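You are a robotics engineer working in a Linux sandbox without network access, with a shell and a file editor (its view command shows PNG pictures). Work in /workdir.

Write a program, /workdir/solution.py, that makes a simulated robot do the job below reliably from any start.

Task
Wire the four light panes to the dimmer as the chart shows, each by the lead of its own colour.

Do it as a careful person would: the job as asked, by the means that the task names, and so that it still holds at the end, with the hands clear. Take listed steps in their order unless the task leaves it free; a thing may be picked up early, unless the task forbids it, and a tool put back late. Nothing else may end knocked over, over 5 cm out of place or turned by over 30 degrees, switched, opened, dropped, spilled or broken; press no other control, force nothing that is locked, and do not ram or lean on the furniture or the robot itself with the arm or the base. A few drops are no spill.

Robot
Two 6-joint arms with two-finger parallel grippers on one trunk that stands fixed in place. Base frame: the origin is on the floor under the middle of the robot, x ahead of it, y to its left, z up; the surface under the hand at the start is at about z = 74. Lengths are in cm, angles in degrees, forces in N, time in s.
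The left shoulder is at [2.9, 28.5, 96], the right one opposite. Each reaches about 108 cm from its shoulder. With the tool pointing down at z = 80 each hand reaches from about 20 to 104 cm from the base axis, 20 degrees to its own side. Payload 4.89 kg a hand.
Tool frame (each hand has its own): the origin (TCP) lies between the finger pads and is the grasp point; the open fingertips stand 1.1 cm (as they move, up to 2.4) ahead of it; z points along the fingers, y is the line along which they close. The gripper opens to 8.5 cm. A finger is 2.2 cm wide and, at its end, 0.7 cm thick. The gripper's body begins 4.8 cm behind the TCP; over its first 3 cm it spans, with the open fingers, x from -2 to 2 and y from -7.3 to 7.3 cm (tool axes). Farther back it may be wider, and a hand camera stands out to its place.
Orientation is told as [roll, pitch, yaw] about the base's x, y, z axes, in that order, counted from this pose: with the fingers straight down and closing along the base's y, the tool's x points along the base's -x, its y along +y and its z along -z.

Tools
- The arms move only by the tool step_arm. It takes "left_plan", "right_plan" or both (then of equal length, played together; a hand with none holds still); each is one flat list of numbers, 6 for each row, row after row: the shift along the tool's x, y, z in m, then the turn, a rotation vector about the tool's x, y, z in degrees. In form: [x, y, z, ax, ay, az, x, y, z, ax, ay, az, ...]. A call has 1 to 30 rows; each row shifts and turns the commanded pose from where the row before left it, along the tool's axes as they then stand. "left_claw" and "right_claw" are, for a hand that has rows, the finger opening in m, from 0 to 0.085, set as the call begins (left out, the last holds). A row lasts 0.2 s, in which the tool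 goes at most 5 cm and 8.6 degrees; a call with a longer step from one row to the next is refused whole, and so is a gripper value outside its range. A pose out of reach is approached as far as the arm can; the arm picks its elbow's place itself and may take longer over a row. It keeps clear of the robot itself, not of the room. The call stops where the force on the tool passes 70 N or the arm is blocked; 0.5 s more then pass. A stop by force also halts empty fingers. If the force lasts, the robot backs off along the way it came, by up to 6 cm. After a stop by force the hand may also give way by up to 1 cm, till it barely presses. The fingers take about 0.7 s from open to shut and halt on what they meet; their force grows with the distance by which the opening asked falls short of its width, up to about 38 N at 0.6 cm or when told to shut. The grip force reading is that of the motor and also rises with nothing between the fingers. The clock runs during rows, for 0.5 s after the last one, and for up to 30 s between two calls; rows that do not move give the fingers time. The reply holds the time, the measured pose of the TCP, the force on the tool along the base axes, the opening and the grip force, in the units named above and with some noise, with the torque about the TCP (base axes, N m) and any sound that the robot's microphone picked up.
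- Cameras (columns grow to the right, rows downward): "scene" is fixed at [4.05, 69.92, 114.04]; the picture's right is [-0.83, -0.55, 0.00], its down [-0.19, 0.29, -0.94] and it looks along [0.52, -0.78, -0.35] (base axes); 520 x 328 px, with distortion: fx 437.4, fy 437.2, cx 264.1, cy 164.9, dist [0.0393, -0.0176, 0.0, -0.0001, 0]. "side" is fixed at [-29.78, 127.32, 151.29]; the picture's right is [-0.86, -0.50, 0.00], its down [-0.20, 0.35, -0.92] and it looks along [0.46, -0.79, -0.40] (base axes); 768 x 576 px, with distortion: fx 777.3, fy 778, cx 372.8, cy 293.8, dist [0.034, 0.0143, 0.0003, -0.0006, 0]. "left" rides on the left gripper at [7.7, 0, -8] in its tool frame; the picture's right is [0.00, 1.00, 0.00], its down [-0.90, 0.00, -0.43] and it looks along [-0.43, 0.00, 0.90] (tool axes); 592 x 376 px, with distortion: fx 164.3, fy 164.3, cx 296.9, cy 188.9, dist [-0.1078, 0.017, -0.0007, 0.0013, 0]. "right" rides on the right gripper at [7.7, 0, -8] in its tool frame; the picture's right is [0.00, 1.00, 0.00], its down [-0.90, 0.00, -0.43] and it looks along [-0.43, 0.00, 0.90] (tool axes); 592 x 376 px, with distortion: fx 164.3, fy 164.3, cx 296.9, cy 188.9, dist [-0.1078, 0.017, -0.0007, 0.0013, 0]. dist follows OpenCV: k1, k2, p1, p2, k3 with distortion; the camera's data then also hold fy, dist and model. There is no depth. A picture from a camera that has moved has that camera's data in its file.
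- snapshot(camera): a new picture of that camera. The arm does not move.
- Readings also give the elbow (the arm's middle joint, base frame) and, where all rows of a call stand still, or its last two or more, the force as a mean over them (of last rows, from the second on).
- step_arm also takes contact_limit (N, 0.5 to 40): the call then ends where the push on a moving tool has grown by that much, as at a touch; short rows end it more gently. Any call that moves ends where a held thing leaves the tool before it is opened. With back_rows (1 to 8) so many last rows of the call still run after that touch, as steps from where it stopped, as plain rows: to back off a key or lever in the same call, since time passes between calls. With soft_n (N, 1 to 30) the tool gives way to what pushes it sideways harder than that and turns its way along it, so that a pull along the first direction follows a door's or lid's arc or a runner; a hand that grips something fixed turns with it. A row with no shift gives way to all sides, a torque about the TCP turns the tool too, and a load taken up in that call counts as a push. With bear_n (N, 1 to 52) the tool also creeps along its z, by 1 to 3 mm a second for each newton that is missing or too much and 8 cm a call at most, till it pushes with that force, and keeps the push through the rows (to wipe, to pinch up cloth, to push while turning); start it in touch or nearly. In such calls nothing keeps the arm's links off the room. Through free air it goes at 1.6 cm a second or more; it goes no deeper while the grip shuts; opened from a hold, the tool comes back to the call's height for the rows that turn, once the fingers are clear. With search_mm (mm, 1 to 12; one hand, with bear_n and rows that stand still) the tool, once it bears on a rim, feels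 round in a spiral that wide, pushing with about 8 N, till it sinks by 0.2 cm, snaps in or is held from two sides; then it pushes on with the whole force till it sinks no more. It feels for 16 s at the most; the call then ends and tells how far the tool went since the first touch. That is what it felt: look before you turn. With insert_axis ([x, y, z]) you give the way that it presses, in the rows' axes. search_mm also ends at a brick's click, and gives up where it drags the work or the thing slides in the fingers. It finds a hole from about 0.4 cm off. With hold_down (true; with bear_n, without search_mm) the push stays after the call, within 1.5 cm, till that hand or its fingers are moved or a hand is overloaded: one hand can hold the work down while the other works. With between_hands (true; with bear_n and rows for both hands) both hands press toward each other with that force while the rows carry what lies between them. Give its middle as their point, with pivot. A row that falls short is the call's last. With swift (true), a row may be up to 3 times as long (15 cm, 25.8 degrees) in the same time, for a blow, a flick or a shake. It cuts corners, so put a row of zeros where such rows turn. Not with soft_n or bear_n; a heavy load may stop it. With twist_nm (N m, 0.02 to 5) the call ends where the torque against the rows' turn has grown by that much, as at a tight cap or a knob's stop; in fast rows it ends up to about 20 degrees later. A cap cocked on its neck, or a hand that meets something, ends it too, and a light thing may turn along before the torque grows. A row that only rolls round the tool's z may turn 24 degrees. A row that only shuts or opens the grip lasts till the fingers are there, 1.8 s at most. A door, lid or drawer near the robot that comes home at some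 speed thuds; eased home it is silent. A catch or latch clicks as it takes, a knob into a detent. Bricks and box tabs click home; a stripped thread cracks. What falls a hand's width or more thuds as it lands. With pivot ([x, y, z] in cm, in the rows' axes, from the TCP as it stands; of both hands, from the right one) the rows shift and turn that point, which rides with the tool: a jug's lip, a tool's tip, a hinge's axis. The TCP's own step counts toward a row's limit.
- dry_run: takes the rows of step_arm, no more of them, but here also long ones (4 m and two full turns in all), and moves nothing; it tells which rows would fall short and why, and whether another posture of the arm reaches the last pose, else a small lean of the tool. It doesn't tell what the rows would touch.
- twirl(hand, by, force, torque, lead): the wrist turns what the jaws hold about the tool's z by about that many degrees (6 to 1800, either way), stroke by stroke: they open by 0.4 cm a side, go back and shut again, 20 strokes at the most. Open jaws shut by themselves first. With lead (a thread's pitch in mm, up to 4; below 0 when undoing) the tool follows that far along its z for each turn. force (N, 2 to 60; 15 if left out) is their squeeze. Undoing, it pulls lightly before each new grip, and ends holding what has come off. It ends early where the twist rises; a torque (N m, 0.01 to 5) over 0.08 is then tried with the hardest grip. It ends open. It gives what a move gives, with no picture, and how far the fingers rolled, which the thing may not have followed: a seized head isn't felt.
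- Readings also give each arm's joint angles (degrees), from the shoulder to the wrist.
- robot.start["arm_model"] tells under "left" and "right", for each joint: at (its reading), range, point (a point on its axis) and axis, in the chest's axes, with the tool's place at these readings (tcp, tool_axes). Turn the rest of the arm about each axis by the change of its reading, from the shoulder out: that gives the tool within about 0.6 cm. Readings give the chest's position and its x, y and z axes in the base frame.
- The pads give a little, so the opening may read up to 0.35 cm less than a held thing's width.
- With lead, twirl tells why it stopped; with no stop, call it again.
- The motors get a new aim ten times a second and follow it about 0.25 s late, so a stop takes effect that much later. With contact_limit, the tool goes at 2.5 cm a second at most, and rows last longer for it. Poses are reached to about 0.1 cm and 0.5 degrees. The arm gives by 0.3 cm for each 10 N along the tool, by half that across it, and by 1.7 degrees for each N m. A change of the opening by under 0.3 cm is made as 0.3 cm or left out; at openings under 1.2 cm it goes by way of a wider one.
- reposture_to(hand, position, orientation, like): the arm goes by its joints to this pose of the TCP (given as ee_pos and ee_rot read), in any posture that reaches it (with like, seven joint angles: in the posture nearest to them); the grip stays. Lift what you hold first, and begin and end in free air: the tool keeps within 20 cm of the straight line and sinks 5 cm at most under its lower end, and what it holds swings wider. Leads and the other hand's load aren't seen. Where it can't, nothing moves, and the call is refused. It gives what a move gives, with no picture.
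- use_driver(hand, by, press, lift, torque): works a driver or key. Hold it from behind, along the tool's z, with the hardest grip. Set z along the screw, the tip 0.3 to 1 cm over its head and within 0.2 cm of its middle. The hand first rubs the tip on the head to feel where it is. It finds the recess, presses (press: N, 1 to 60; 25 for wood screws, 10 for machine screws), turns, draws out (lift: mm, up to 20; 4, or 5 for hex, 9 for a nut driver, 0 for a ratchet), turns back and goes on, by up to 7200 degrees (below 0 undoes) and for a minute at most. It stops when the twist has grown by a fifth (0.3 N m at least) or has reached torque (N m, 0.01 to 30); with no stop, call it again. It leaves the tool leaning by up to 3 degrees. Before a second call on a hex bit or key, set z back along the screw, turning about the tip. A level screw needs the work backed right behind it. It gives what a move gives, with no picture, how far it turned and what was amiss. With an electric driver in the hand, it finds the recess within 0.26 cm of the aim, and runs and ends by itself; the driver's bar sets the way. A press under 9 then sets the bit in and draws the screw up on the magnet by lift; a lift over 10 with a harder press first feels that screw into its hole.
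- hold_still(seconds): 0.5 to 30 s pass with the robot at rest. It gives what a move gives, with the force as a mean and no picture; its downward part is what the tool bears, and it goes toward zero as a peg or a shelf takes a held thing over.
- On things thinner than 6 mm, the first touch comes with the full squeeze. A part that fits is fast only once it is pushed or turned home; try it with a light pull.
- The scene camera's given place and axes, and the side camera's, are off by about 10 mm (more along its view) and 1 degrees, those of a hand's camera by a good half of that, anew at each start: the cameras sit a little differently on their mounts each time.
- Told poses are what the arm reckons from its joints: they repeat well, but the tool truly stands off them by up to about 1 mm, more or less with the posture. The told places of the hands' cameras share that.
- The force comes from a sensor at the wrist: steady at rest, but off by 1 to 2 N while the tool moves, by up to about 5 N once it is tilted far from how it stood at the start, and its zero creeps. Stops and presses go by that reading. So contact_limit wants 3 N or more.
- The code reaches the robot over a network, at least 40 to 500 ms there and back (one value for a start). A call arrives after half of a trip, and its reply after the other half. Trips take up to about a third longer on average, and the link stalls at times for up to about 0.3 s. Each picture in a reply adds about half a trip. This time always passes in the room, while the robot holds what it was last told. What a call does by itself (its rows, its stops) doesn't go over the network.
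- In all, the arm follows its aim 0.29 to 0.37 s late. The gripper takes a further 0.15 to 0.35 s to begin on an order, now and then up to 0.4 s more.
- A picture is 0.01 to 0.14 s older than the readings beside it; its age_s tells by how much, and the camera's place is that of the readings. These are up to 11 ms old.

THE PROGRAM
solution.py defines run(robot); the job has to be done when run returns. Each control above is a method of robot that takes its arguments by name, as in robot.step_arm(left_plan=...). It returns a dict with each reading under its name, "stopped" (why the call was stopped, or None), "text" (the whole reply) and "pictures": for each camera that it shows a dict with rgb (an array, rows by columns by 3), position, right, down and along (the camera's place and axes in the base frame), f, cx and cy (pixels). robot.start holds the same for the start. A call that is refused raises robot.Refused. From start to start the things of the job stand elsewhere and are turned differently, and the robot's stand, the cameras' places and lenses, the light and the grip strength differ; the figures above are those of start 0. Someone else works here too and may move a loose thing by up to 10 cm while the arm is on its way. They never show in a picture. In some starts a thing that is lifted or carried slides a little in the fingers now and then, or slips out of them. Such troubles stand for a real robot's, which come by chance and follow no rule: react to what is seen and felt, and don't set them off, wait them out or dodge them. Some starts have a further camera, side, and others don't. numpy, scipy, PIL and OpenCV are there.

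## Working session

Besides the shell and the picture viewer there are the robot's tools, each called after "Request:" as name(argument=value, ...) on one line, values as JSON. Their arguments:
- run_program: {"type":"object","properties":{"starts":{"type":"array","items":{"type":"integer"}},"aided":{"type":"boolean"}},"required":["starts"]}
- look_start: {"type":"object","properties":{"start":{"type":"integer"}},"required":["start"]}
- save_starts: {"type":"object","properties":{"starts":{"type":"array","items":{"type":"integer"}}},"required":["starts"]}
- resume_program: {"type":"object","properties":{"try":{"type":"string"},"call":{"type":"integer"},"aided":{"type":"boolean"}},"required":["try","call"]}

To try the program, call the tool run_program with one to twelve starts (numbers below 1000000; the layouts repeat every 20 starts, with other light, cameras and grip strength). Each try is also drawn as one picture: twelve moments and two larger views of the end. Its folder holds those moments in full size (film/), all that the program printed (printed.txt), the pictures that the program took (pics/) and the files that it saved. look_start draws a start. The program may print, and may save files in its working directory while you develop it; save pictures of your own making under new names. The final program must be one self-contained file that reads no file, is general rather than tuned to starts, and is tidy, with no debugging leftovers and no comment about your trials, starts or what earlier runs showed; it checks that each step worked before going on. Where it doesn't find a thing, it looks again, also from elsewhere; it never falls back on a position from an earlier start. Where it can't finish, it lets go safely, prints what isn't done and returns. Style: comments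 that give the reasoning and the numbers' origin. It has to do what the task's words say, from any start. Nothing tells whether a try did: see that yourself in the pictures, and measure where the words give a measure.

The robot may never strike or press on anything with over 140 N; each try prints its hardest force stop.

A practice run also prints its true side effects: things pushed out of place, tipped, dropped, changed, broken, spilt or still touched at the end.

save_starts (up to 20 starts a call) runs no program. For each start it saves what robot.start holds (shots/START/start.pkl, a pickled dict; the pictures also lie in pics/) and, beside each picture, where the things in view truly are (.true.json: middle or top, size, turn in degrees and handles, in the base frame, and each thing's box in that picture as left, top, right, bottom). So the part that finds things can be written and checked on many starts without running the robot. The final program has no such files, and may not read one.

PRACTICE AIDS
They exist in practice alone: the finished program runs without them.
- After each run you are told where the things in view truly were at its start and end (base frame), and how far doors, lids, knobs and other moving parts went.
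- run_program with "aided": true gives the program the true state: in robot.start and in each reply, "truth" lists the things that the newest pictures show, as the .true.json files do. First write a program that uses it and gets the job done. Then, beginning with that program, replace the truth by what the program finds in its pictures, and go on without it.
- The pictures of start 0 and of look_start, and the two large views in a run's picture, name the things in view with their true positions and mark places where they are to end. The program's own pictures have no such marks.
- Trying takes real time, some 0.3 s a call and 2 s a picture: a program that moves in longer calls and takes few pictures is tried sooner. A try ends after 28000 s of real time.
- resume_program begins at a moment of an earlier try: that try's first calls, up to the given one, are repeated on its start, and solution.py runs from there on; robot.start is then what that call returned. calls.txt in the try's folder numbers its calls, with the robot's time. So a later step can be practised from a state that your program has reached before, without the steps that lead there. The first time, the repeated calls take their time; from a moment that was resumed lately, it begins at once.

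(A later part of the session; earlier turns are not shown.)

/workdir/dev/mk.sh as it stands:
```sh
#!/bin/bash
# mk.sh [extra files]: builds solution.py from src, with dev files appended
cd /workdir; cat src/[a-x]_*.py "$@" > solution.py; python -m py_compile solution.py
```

```bash
cd /workdir; cat src/a_head.py src/h_job.py | head -420
```

```text
"""Wire four light panes to a dimmer with two arms.

The hand cameras find the socket rings and are calibrated on them; the chart
gives the order of the colours. Each plug is then picked off the table and
pushed into its socket by one hand while the other hand holds the box down.
Lengths are in cm, angles in degrees and forces in N, all in the base frame
unless said otherwise.
"""
import collections
import functools
import itertools

import cv2
import numpy as np
from scipy.optimize import least_squares
from scipy.spatial.transform import Rotation

HANDS = ("left", "right")
UP = np.array([0.0, 0.0, 1.0])

# The things of the job, measured on their pictures and by touch.
TABLE_Z = 74.0
SOCKET_HEIGHT = 4.27            # every socket's middle above the table
BOX_HEIGHT, BOX_DEPTH = 6.6, 9.0    # the dimmer, and the foot of a screen
FRAME_HEIGHT, FRAME_FROM, FRAME_THICKNESS = 19.8, 5.6, 1.4      # a screen's frame: its top; its front behind the foot's
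DIMMER_WIDTH, SCREEN_WIDTH = 19.6, 21.6
DIMMER_PITCH, SCREEN_PITCH = 4.6, 10.2      # from one socket to the next
PLUG_RADIUS, BODY_LENGTH, PIN_LENGTH, RELIEF_LENGTH = 0.55, 2.6, 1.4, 1.0

# Hue (degrees in the chroma plane, the table counting as white) and usual chroma of the four colours.
COLOURS = {"red": (28.0, 0.30), "amber": (60.0, 0.28), "green": (167.0, 0.20), "blue": (-105.0, 0.30)}


def unit(degrees):
    """The level unit vector with this heading."""
    return np.array([np.cos(np.radians(degrees)), np.sin(np.radians(degrees)), 0.0])


def wrap(degrees):
    return (degrees + 180.0) % 360.0 - 180.0


def attitude(roll, pitch, yaw):
    """The tool's axes (columns) for an orientation as the robot tells it."""
    return Rotation.from_euler("xyz", [roll, pitch, yaw], degrees=True).as_matrix() @ np.diag([-1.0, 1.0, -1.0])



# ---------------------------------------------------------------- the job

FEW_CORDS = 0.6     # less cord than this (cm) under the fingers is only blur from nearby
GENTLE_PULL = 4.5   # above the noise of a moving hand's force reading, below the 7 N at which a box slides

# Where the pin is tried (left, up). The hole takes it from 0.2 cm off, so steps of 0.27 leave no gaps;
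# up and down come first, as that is how a plug shifts between the pads.
PROBES = [(0, 0), (0, 0.27), (0, -0.27), (0, 0.54), (0.23, 0.14), (-0.23, -0.14), (-0.23, 0.14), (0.23, -0.14), (0, -0.54)]

# A pin that binds in its socket is rocked by these (pitch, yaw) under this push. A plug latches at 12 to 17 N,
# and a held box may slip from 18 N on, so more than that is tried last.
ROCKING = [(sign * tilt * np.array(way), push) for push, tilt in ((16.5, 1.5), (16.5, 2.5), (19.0, 2.0), (22.0, 2.0))
           for way in ((1, 0), (0, 1)) for sign in (-1, 1)]

# From where the table is pictured (x, distance from the middle, height); the later ones when a plug is not found.
OVERVIEWS = [(47, 14, 24), (38, 9, 22), (50, 26, 28), (55, 9, 28), (38, 26, 26)]


class Job(Rig):
    def __init__(self, robot):
        super().__init__(robot)
        self.wanted = []        # (box, socket index, colour) for all eight sockets
        self.doubtful = []      # (box, socket index) where a plug sits that may not be latched
        self.views = []         # the latest pictures: two of the boxes' fronts, then two from above
        self.plugs = {}         # the loose plugs in them, by colour
        self.held = None        # the grasp, while a plug is in a hand
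        self.pull = GENTLE_PULL     # how hard that hand may pull at the cord; 0 once the cord has held it back
        self.holder = None      # the hand that presses on a box
        self.lifter = None      # the hand that holds a screen up
        self.unchecked = []     # (box, colour) for each try that is left to draw a lead from under a box
        self.tried = []         # the grasps that did not end in a socket, so that they are not simply repeated
        self.covered = set()    # the colours of which a plug looked clear from afar but not from near
        self.nearest = np.inf   # the least x at which a plug has been seen: the table reaches that far
        self.setbacks = collections.Counter()       # failed steps, by the lead's colour

    # ---- looking

    def station(self, hand, x, y, z, pitch=0):
        """A pose on this hand's side of the dimmer (before that is found: of the robot's middle)."""
        middle = self.boxes[0].middle[1] if self.boxes else 0.0
        return Pose([x, middle + self.arms[hand].side * y, TABLE_Z + z], [0, pitch, 0])

    def look_with_both(self, x, y, z, pitch=0):
        """Both hands go to like places on their own sides and take a picture."""
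        # The hand that is farther over to the other side makes way first.
        for hand in sorted(HANDS, key=lambda hand: self.arms[hand].side * (self.pose(hand).place - self.station(hand, x, y, z).place)[1]):
            # Near its shoulder a hand cannot tip as far forward, and near a box it has to stay higher.
            goals = [self.station(hand, x, y, z + higher, pitch * share) for higher in (0, 5, 10) for share in (1.0, 0.8, 0.6)]
            self.travel(hand, next((goal for goal in goals if self.room(hand, goal, 8.5) > 1.0), goals[0]), 8.5)
        return [self.look(hand) for hand in HANDS]

    def park(self, hand):
        self.travel(hand, self.arms[hand].parked, 0.0)

    def survey(self):
        """Find the boxes, calibrate both cameras on their rings, and read the chart."""
        self.move({hand: [self.pose(hand).at_height(max(self.pose(hand).place[2], OVER_SCREENS_Z + 3))] for hand in HANDS})
        self.look_with_both(44, 14, 28)     # a camera's first picture tells it the table's colour
        for x, y in ((41, 14), (36, 20), (44, 14), (32, 14)):
            self.boxes = []
            views = self.look_with_both(x, y, 17, -40)
            self.boxes = find_boxes(views) or []
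            if self.boxes and self.calibrate(views):
                break
        else:
            raise Trouble("the dimmer and the screens were not found")
        for hand, x, y, z in (("left", 46, 14, 32), ("right", 46, 14, 32), ("left", 52, 0, 36), ("right", 38, 0, 40)):
            self.park(other_hand(hand))
            self.travel(hand, self.station(hand, x, y, z, -70))
            order = read_chart(self.look(hand), self.boxes[0])
            if order:
                break
        else:
            raise Trouble("the chart could not be read")
        self.wanted = [(self.boxes[0], index, colour) for index, colour in enumerate(order)]
        self.wanted += [(box, index, colour) for box in self.boxes[1:] for index, colour in enumerate(box.kinds)]
        self.unchecked = [pair for pair in itertools.product(self.boxes, COLOURS) for _ in range(3)]

    def calibrate(self, views):
        """A camera's told mount is off by up to a centimetre. The rings stand still, so seeing them with
        the hand turned several ways shows that error. Tells whether the pictures then agree."""
        for hand in HANDS:
            self.park(other_hand(hand))
            for pitch, turn, distance, sight in ((-40, 0, 18, 30), (-40, -35, 20, 30), (-40, 35, 20, 30),
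                                                 (-58, 0, 20, 22), (-15, 0, 19, 35)):
                pose = viewing_pose(self.boxes[0].middle, [0, pitch, turn * self.arms[hand].side], distance, sight)
                if self.room(hand, pose, 8.5) > 1.0:
                    self.travel(hand, pose, 8.5)
                    views = views + [self.look(hand)]
        mounts = [camera.mount for camera in self.cameras.values()]
        for reach in (2.0, 0.6):    # first within the uncalibrated error, short of the next ring; then close by
            sightings = sight_rings(views, self.boxes, reach)
            if len(sightings) < 24:
                return False
            misses = adjust(sightings, self.boxes, mounts)
        seen = {(box, index) for _, box, index, _ in sightings}
        return len(seen) == 8 and np.percentile(misses, 80) < 1.0

    def follow_box(self, box, views):
        """Bring a box's pose up to date, as it may have been moved. Tells whether its rings were seen."""
        score, found = max((search_box(view, box.kinds, box) for view in views), key=lambda result: result[0])
        if score > CLEAR_BOX and (np.linalg.norm(found.middle - box.middle) > 1.5 or abs(found.yaw - box.yaw) > 12):
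            box.middle, box.yaw = found.middle, found.yaw
        sightings = sight_rings(views, [box], 1.5)
        if sightings:
            adjust(sightings, [box], yaw_doubt=3.0)
        return bool(sightings)

    def look_over(self, overview):
        """Picture the boxes and the table, and check what is in each socket."""
        self.views = self.look_with_both(self.boxes[0].middle[0] - 16, 14, 17, -40)
        for box in self.boxes:
            self.follow_box(box, self.views)
        self.views += self.look_with_both(*overview)
        self.doubtful = []
        for box, index, colour in self.wanted:
            # A cord may hide a plug from one camera, or pass for one, so what is believed changes only if all agree.
            seen = [plug_in_socket(view, box, index, colour) for view in self.views
                    if view.shows(view.project(box.at(-2.0, box.offsets[index])))]
            if index in box.plugged and not any(seen) and self.ring_shows(box, index):
                del box.plugged[index]
            elif index not in box.plugged and seen and all(seen) and not self.ring_shows(box, index):
                box.plugged[index] = colour
                self.doubtful.append((box, index))
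        for colour in COLOURS:
            plugs = loose_plugs(self.views, colour, self.boxes) if self.open_sockets(colour) else []
            self.plugs[colour] = [plug for plug in plugs if plug.score > SURE_PLUG or self.among_leads(plug.middle)]
            self.nearest = min([self.nearest] + [plug.middle[0] for plug in plugs if plug.score > CLEAR_PLUG])

    def ring_shows(self, box, index):
        return any(match_ring(view, box.kinds[index], box.socket(index), box.yaw, 1.0) is not None for view in self.views)

    # ---- choosing

    def open_sockets(self, colour=None):
        return [(box, index) for box, index, wanted in self.wanted if index not in box.plugged and colour in (None, wanted)]

    def among_leads(self, place):
        """Whether this place is in front of the row of boxes; other things stand beyond its ends."""
        return abs(place[1] - self.boxes[0].middle[1]) < 30

    def pairings(self, plugs, sockets):
        """Each of a lead's loose plugs with its socket. A lead lies as a U; its left end has to go to
        the socket on the left, or the cord gets a loop and is then barely long enough."""
        if len(plugs) == 2:
            left = unit(plugs[0].heading + 90) + unit(plugs[1].heading + 90)
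            plugs = sorted(plugs, key=lambda plug: plug.middle @ left)
            sockets = sorted(sockets, key=lambda socket: socket[0].socket(socket[1])[1])
        return zip(plugs, sockets)

    def grasp_for(self, plug, socket):
        """The square grasp for that socket if the plug lies free; else one that serves to lay it free, or None."""
        square, choices = None, []
        if socket:
            cords = Cords(self.views, self.boxes, plug.middle, 7.0, plug)
            square, choices = square_grasp(self.arms, self.boxes, plug, socket), body_grasps(cords, plug)
            in_the_way = max(cords.under(plug.middle + 0.2 * unit(plug.heading), plug.heading, 1.7, OPENING / 2 + 0.7))
            if square and in_the_way < FEW_CORDS and not any(map(square.is_like, self.tried)):
                return square
        choices = [*choices, *cord_grasps(Cords(self.views, self.boxes, plug.middle, 13.0), plug)]
        return cheapest_grasp(self.arms, self.boxes, choices, self.tried) or square

    def choose(self, least_score):
        """The next grasp, or None if no plug is seen that can be taken. Where a lead has too few plugs in
        plain view, what fits a plug by more than `least_score` is taken for a covered one."""
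        choices = []
        for colour, plugs in self.plugs.items():
            sockets = self.open_sockets(colour)
            clear = [plug for plug in plugs if plug.score > (SURE_PLUG if colour in self.covered else CLEAR_PLUG)][:len(sockets)]
            covered = [(plug, None) for plug in plugs[len(clear):] if plug.score > least_score]
            for plug, socket in [*self.pairings(clear, sockets), *covered[:2 * (len(clear) < len(sockets))]]:
                # Plugs near the boxes go first, before seated leads come to lie over them. A lead's end for the
                # screen goes before its other end, which opens the U; once begun, the lead is finished, and a
                # plug that has been laid free is taken at once. A lead that has given trouble waits.
                rank = 3 * self.setbacks[colour] - plug.middle[0] / 2 - 3 * (len(sockets) == 1)
                if socket:
                    rank -= 3 * (not socket[0].is_dimmer)
                    rank -= 10 * any(last.plug.colour == colour and not last.socket for last in self.tried[-1:])
                choices.append((rank + (0 if socket else 10 * (1 - plug.score)), plug, socket))
        grasps = (self.grasp_for(plug, socket) for _, plug, socket in sorted(choices, key=lambda choice: choice[0]))
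        return next(filter(None, grasps), None)

    def free_spots(self, grasp, aim):
        """Poses in which to lay the held plug down, the best first: on bare table well clear of the boxes, within the
        lead's length, turned so that the plug can then be taken squarely, and near the `aim` or else near the hand."""
        here, colour = self.pose(grasp.hand), grasp.plug.colour
        cords = Cords(self.views, self.boxes, here.place, 22.0, None if grasp.by_cord else grasp.plug)
        seated = [box.socket(index) for box, index, wanted in self.wanted if wanted == colour and index in box.plugged]
        # A lead is 60 cm long. But where a plug is only guessed at, the cord may have been taken anywhere.
        leashes = [(socket, 38 if grasp.plug.score > CLEAR_PLUG else np.linalg.norm(grasp.pose.place - socket) + 2) for socket in seated]
        choices = []
        for dx, dy, turn in itertools.product(np.arange(-18, 19, 2.0), np.arange(-18, 19, 2.0), (0, 40, -40, 80, -80)):
            turned = here.angles[2] + turn - grasp.pose.angles[2]
            pose = Pose(here.at_height(grasp.pose.place[2]).place + [dx, dy, 0], grasp.pose.angles + [0, 0, turned])
            to_plug = Rotation.from_euler("z", turned, degrees=True).apply(grasp.plug.middle - grasp.pose.place)
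            plug, shift = Plug(colour, pose.place + to_plug, grasp.plug.heading + turned, 1.0), pose.place - grasp.pose.place
            clear = min((box.middle - plug.middle) @ unit(box.yaw) for box in self.boxes
                        if box.is_dimmer or abs((plug.middle - box.middle) @ unit(box.yaw + 90)) < box.width / 2 + 7)
            # A cord can only pull, so then the hand has to go ahead of the plug, by more than the slack.
            follows = not grasp.by_cord or (shift @ unit(plug.heading) < -5 and shift @ unit(grasp.plug.heading) < 0)
            if follows and clear > 10 and plug.middle[0] > self.nearest and self.among_leads(plug.middle) \
                    and all(np.linalg.norm(pose.place - socket) < length for socket, length in leashes):
                cost = np.hypot(dx, dy) / 8 if aim is None else np.linalg.norm(plug.middle - aim) / 2
                choices.append((cost + abs(turn) / 40 + max(cords.under(plug.middle, plug.heading, 4.0, 3.5)) / 2, plug, pose))
        for _, plug, pose in sorted(choices, key=lambda choice: choice[0]):
            if room_for_grasp(self.arms, grasp.hand, self.boxes, pose, grasp.opening) > 0.5 \
                    and all(square_grasp(self.arms, self.boxes, plug, socket) for socket in self.open_sockets(colour)):
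                yield pose

    # ---- handling a plug

    def take(self, grasp):
        """Look at the plug again on the way down, as it may have been moved, and shut the fingers on it."""
        hand = grasp.hand
        self.tried.append(grasp)
        self.park(other_hand(hand))
        self.travel(hand, grasp.pose.shifted(8.5 * UP), grasp.opening)
        if grasp.by_cord:
            self.covered.discard(grasp.plug.colour)
        else:
            grasp = self.aim(grasp)
        if grasp.socket:
            self.move({hand: [grasp.pose.shifted(4 * UP)]}, rest=1, contact_limit=6)
            grasp = self.aim(grasp)
        above = grasp.pose.shifted(0.8 * UP)
        if self.move({hand: [above]}, rest=1, contact_limit=6):
            raise Trouble("something is in the way of the fingers")
        self.settle(hand, above)
        if self.move({hand: [grasp.pose]}, step=0.2, contact_limit=4):
            if not self.pose(hand).is_near(grasp.pose, 0.35):
                raise Trouble("the fingers did not get down to the plug")
            # A fingertip stands on a cord, and would pinch it against the table in shutting.
            self.move({hand: [self.pose(hand).shifted(0.15 * UP)]}, rest=1)
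        self.shut_on(grasp)

    def aim(self, grasp):
        """The grasp again, from a new picture of its plug."""
        view, old = self.look(grasp.hand), grasp.plug
        plug = fit_plug(view, old.colour, old.middle, old.heading + np.arange(-12, 12.1, 1.5), 0.8, 0.05)
        if plug.score < CLEAR_PLUG:
            self.covered.add(plug.colour)
            raise Trouble("the plug is covered, or not where it was")
        if not grasp.socket:
            return Grasp(plug, grasp.hand, grasp.pose.shifted(plug.middle - old.middle), grasp.opening, grasp.gaps)
        again = square_grasp(self.arms, self.boxes, plug, grasp.socket)
        if again is None or abs(again.pose.angles[2] - grasp.pose.angles[2]) > 45:
            raise Trouble("the plug cannot be taken squarely after all")
        return again

    def shut_on(self, grasp):
        """Shut the fingers, and open them again if they meet nothing, or a cord along with the plug."""
        self.grip(grasp.hand, 0.0)
        gap = self.gap(grasp.hand)
        if not grasp.gaps[0] < gap < grasp.gaps[1]:
            self.grip(grasp.hand, grasp.opening)
            raise Trouble(f"the fingers shut to {gap} cm, which is not the plug's width")
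        self.held, self.pull = grasp, GENTLE_PULL

    def carry(self, hand, goal):
        """Travel with a plug, and give way if a cord pulls. Tilting the hand changes the force reading
        too, by 1 N in 9 degrees, so the way is cut into pieces that turn it no more than that."""
        route, steps, first = self.route(hand, goal, 0.0), [self.pose(hand)], 0
        if route is None:
            raise Trouble(f"the {hand} hand has no free way")
        for pose in route:
            steps += steps[-1].towards(pose, 2.0)
        for last, pose in enumerate(steps):
            if pose is steps[-1] or np.linalg.norm((pose.angles - steps[first].angles) * [1, 1, 0.25]) > 7:
                if self.move({hand: steps[first + 1:last + 1]}, contact_limit=self.pull or GENTLE_PULL):
                    reached = min(range(first, last + 1), key=lambda k: np.linalg.norm(steps[k].place - self.pose(hand).place))
                    self.move({hand: steps[max(0, reached - 3):reached][::-1]})
                    self.pull = 0.0
                    raise Trouble("a cord holds the hand back")
                first = last
        if self.gap(hand) < self.held.gaps[0] / 2:
            raise Trouble("the plug slipped out")

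    def put_down(self, aim=None):
        """Lay the held plug on a free spot; if a cord does not let it get there, then right here or where it came from."""
        grasp, hand = self.held, self.held.hand
        free = list(itertools.islice(self.free_spots(grasp, aim), 1)) if self.pull else []
        for spot in [*free, None, grasp.pose]:
            here = self.pose(hand)
            spot = spot or Pose([*here.place[:2], grasp.pose.place[2]], [*grasp.pose.angles[:2], here.angles[2]])
            if self.gap(hand) > grasp.gaps[0] / 2 and spot.place[0] > min(self.nearest, grasp.pose.place[0]) - 2:
                try:
                    self.carry(hand, spot.shifted(1.2 * UP))
                except Trouble:
                    continue
                self.move({hand: [spot.shifted(0.1 * UP)]}, step=0.2, contact_limit=4)
                break
        self.held = None
        self.grip(hand, max(grasp.opening, self.gap(hand) + 1.0))

    # ---- a lead under a box

    def free_a_lead(self):
        """Draw a lead from under a box, and tell whether there was one. A cord cannot
        slide under a box, so what has been seen to lie free is not checked again."""
        while self.unchecked:
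            box, colour = self.unchecked.pop(0)
            # The far camera sees too little of a cord in a box's shade.
            place = runs_under(min(self.views[2:], key=lambda view: np.linalg.norm(view.place - box.middle)), box, colour)
            if place is not None and self.draw_out(box, colour, place):
                return True
        return False

    def draw_out(self, box, colour, place):
        """A box that stands on a cord would be dragged along, so one hand sees to the box
        while the other draws the lead out. Tells whether there was room for both."""
        helper = "left" if place[1] > self.boxes[0].middle[1] else "right"

        def help_for(grasp):
            balls = None if grasp.hand == helper else self.arms[grasp.hand].balls(grasp.pose, grasp.opening)
            poses = [] if balls is None else helping_poses(box, place)
            return next((pose for pose in poses if self.room(helper, pose, 0.0 if box.is_dimmer else FRAME_OPENING, balls) > 0.4), None)

        # The plug nearer to that place is on the strand that runs farther under the box.
        choices = [(cost + np.linalg.norm(plug.middle - place) / 5, grasp) for plug in self.plugs[colour] if plug.score > CLEAR_PLUG
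                   for cost, grasp in body_grasps(Cords(self.views, self.boxes, plug.middle, 7.0, plug), plug) if help_for(grasp)]
        grasp = cheapest_grasp(self.arms, self.boxes, choices, self.tried)
        if grasp is None:
            return False
        self.take(grasp)
        self.pull = 0.0     # should the helper fail, the plug stays here
        start, pose = grasp.plug.middle, help_for(grasp)
        if box.is_dimmer:
            self.travel(helper, pose, 0.0, contact_limit=8)
            self.move({helper: [pose.shifted(1.3 * unit(box.yaw))]}, step=0.3, contact_limit=5)
            self.pull = 12.0    # twice the friction under half of its weight
            self.put_down(start - 12 * unit(box.yaw))       # straight away from the fingertips
        else:
            self.lift_screen(helper, box, pose)
            self.pull = GENTLE_PULL
            self.put_down(start + 25 * (start - place) / np.linalg.norm(start - place))
        return True

    def lift_screen(self, hand, screen, pose):
        """Take a screen by its frame and raise it by a few cords' thickness."""
        self.travel(hand, pose.at_height(OVER_SCREENS_Z), FRAME_OPENING)
        self.lifter = hand
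        if self.move({hand: [pose]}, rest=1, contact_limit=5):
            raise Trouble("the screen's frame is not where it was expected")
        self.grip(hand, 0.0)
        if abs(self.gap(hand) - FRAME_THICKNESS) > 0.5:
            raise Trouble("the fingers did not take the screen's frame")
        # The foot's weight lies in front of the frame, so the foot swings back by some 0.35 cm; the hand makes up for that.
        self.move({hand: [pose.shifted(1.4 * UP - 0.35 * unit(screen.yaw))]}, step=0.3, rest=2)
        if self.force(hand)[2] > -6:        # half of its weight
            raise Trouble("the screen did not come up")

    def release_screen(self):
        hand, self.lifter = self.lifter, None
        if self.gap(hand) < FRAME_OPENING - 1:
            self.move({hand: [self.pose(hand).at_height(TABLE_Z + FRAME_HEIGHT - 0.6)]}, step=0.2, contact_limit=5)
            self.grip(hand, FRAME_OPENING)
        self.move({hand: [self.pose(hand).at_height(OVER_SCREENS_Z)]}, step=1.5)

    # ---- plugging in

    def face_socket(self, box, index, distance):
        """Pictures of the socket by the hand that holds the plug, one after the other. The hand tips forward,
        which brings the box out from behind the fingers, and stands aside, or the cord would hide the ring."""
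        hand = self.held.hand
        for aside in self.arms[hand].side * np.array([2.5, -2.5, 6.0]):
            for pitch, turn in itertools.product((-30, -20, -42), (0, 25, -25)):
                pose = viewing_pose(box.socket(index), [0, pitch, box.yaw + turn], distance, aside=aside)
                if self.room(hand, pose, OPENING) > 0.8 and self.route(hand, pose, 0.0):
                    self.carry(hand, pose)
                    yield self.look(hand)
                    break
```

```bash
cd /workdir; sed -n 375,560p src/h_job.py
```

```text
    def hold_box(self, box, index):
        """The other hand presses the box onto the table with its shut fingertips, and leaves the push on.
        Gives the roll that keeps the plugging hand clear of it."""
        hand = plugging_hand(box, index)
        hold = best_hold(self.arms, self.boxes, box, index, hand)
        if hold is None:
            raise Trouble("there is no room to hold the box")
        holder, (pose, roll) = other_hand(hand), hold
        self.travel(holder, pose.at_height(max(pose.place[2] + 3, TRAVEL_Z)), 0.0)
        self.holder = holder
        if self.move({holder: [pose.shifted(0.8 * UP)]}, contact_limit=6) \
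                or not self.move({holder: [pose.shifted(-0.6 * UP)]}, step=0.2, contact_limit=4):
            raise Trouble("the box's top is not where it was expected")
        self.move({holder: []}, rest=5, bear_n=HOLD_FORCE, hold_down=True, insert_axis=(-pose.axes[2]).tolist())
        if self.force(holder)[2] < 0.7 * HOLD_FORCE:
            raise Trouble("the hold did not build up")
        return roll

    def release_box(self):
        holder, self.holder = self.holder, None
        self.move({holder: [self.pose(holder).shifted(4.5 * UP)]}, step=1.5)

    def depth(self, box):
        """How deep the held plug's pin is behind the box's front."""
        pose = self.pose(self.held.hand)
        return (pose.place + pose.axes @ [-PIN_REACH, 0.0, PLUG_DROP] - box.middle) @ unit(box.yaw)

    def find_hole(self, box, index, roll):
        """Feel for the socket with the held plug's pin, and leave the pin part way in."""
        hand = self.held.hand
        self.carry(hand, plugging_pose(box, index, -0.8, roll))
        for left, up in PROBES:
            ready = plugging_pose(box, index, -0.5, roll).shifted(left * unit(box.yaw + 90) + up * UP)
            self.move({hand: [ready]}, step=0.5, contact_limit=12)
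            self.settle(hand, ready)
            # A pin slides in with up to 7 N; on the box's front the push rises at once.
            self.move({hand: [ready.shifted(1.5 * unit(box.yaw))]}, step=0.12, contact_limit=11)
            if self.gap(hand) < self.held.gaps[0] / 2:
                raise Trouble("the plug slipped out")
            if self.depth(box) > 0.45:
                return
            self.move({hand: [ready]}, step=0.5)
        raise Trouble("the pin did not find the socket")

    def push_home(self, box, index):
        """Push the plug on in small steps until its latch is heard, then let go with both hands."""
        hand, inward = self.held.hand, unit(box.yaw)
        roll, rocking = self.pose(hand).angles[0], list(ROCKING)
        pin = np.array([0.5 - PIN_REACH, 0.0, PLUG_DROP])       # the middle of its part in the socket, in the tool's axes
        for _ in range(40):
            if self.heard("snap") or not rocking or self.depth(box) > PIN_LENGTH + 0.8:
                break
            here, push = self.pose(hand), -self.force(hand) @ inward
            (pitch, turn), wanted = rocking.pop(0) if push > 14.5 else ((0, 0), 18.0)
            goal = Pose(here.place + here.axes @ pin, [roll, pitch, box.yaw + turn])
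            # The arm gives by 0.05 cm for each newton at the pin. Yielding to the side also keeps the pin from binding.
            shift = np.clip(0.05 * (wanted - push), -0.1, 0.17) * inward + 0.008 * (self.force(hand) + push * inward)
            if self.move({hand: [goal.shifted(shift - goal.axes @ pin)]}, step=0.1, rest=1):
                break
        if not self.heard("snap"):
            self.move({hand: []}, rest=5)       # the latch may still be creeping over
        if not self.heard("snap"):
            # The first move only takes the bend out of the arm.
            self.move({hand: [Pose(self.pose(hand).place - 1.2 * inward, [roll, 0, box.yaw])]}, step=0.2)
            self.move({hand: [self.pose(hand).shifted(-(self.depth(box) + 1.8) * inward)]}, step=0.3)
            raise Trouble("the plug did not latch")
        box.plugged[index], self.held = self.held.plug.colour, None
        self.grip(hand, OPENING)
        self.move({hand: [self.pose(hand).shifted(-2.5 * self.pose(hand).axes[:, 2])]}, step=1.0)
        self.release_box()
        self.move({hand: [self.pose(hand).shifted(2.3 * UP - 3 * inward)]})

    def plug_in(self, box, index):
        """Bring the held plug to its socket, have the other hand hold the box, and plug it in."""
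        # With the camera 26 cm off, the hand is still clear of a box that has been moved 10 cm towards it.
        if not any(self.follow_box(box, [view]) for view in self.face_socket(box, index, 26.0)):
            raise Trouble("the socket is not in view")
        roll = self.hold_box(box, index)
        # Only now does the box stand as it will for the push.
        for view in self.face_socket(box, index, 19.5):
            sightings = sight_rings([view], [box], 1.2)
            if any(seen == index for _, _, seen, _ in sightings):
                adjust(sightings, [box], yaw_doubt=1.5)
                break
        self.find_hole(box, index, roll)
        self.push_home(box, index)

    def press_again(self, box, index):
        """Take a plug where it hangs in its socket, and latch it."""
        hand, colour = plugging_hand(box, index), box.plugged.pop(index)
        self.park(other_hand(hand))
        self.travel(hand, plugging_pose(box, index, -8.0).at_height(TRAVEL_Z + 3), OPENING)
        roll = self.hold_box(box, index)
        pose = plugging_pose(box, index, PIN_LENGTH - 0.9, roll)      # it stands out by 0.4 cm to its whole pin
        self.travel(hand, pose.shifted(-3 * pose.axes[:, 2]), OPENING)
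        if self.move({hand: [pose]}, step=0.5, contact_limit=6):
            raise Trouble("something is in the way of the fingers")
        below = box.at(-12.0, box.offsets[index], PLUG_RADIUS - SOCKET_HEIGHT)      # where to lay it if it has to come out
        self.shut_on(Grasp(Plug(colour, below, box.yaw, 1.0), hand, Pose([*below[:2], GRASP_Z], [0, 0, box.yaw])))
        self.push_home(box, index)

    # ---- the whole

    def let_go(self):
        """Free the box and lay down the plug, whichever is in hand, and lift the fingers clear."""
        if self.lifter:
            self.release_screen()
        if self.holder:
            self.release_box()
        if self.held:
            self.park(other_hand(self.held.hand))
            self.put_down()
        for hand in HANDS:
            if self.pose(hand).place[2] < TRAVEL_Z - 1:
                self.move({hand: [self.pose(hand).at_height(TRAVEL_Z)]})

    def wire(self):
        """Look, do the next thing, and look again, until every plug is seen in its socket."""
        misses = 0      # looks in a row that showed no plug to take
        for _ in range(60):
            colour = None
            try:
                self.let_go()
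                self.look_over(OVERVIEWS[misses % len(OVERVIEWS)])
                if self.free_a_lead():
                    continue
                if self.doubtful:
                    self.press_again(*self.doubtful[0])
                    continue
                if not self.open_sockets():
                    return
                grasp = self.choose(0.5 if misses < 2 else 0.0)
                misses = 0 if grasp else misses + 1
                if grasp is None:
                    raise Trouble("no plug was found that can be taken")
                colour = grasp.plug.colour
                self.take(grasp)
                if grasp.socket:
                    self.plug_in(*grasp.socket)
                    self.tried.remove(grasp)
            except Trouble:
                self.setbacks[colour] += 1
                if sum(self.setbacks.values()) > 15:
                    raise
        raise Trouble("the leads could not be laid free")

    def stand_clear(self):
        """Let go of everything and take both hands up and away, as far as that can be done safely."""
        hands = sorted(HANDS, key=lambda hand: self.arms[hand].side * self.pose(hand).place[1])
        for step in [self.let_go] + [functools.partial(self.park, hand) for hand in hands]:
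            try:
                step()
            except Trouble as trouble:
                print("While standing clear:", trouble)

    def report(self):
        undone = [f"the {colour} lead in " + (f"dimmer socket {index + 1}" if box.is_dimmer else "its pane's socket")
                  for box, index, colour in self.wanted if index not in box.plugged or (box, index) in self.doubtful]
        if not self.wanted:
            print("Not done: nothing has been wired.")
        else:
            print("Not done: " + "; ".join(undone) + "." if undone else "All four panes are wired as the chart shows.")


def run(robot):
    job = Job(robot)
    try:
        job.survey()
        job.wire()
    except Trouble as trouble:
        print("Giving up:", trouble)
    job.stand_clear()
    job.report()
```

```bash
cd /workdir; dev/mk.sh dev/dbg.py; wc -l solution.py
```

```text
1527 solution.py
```

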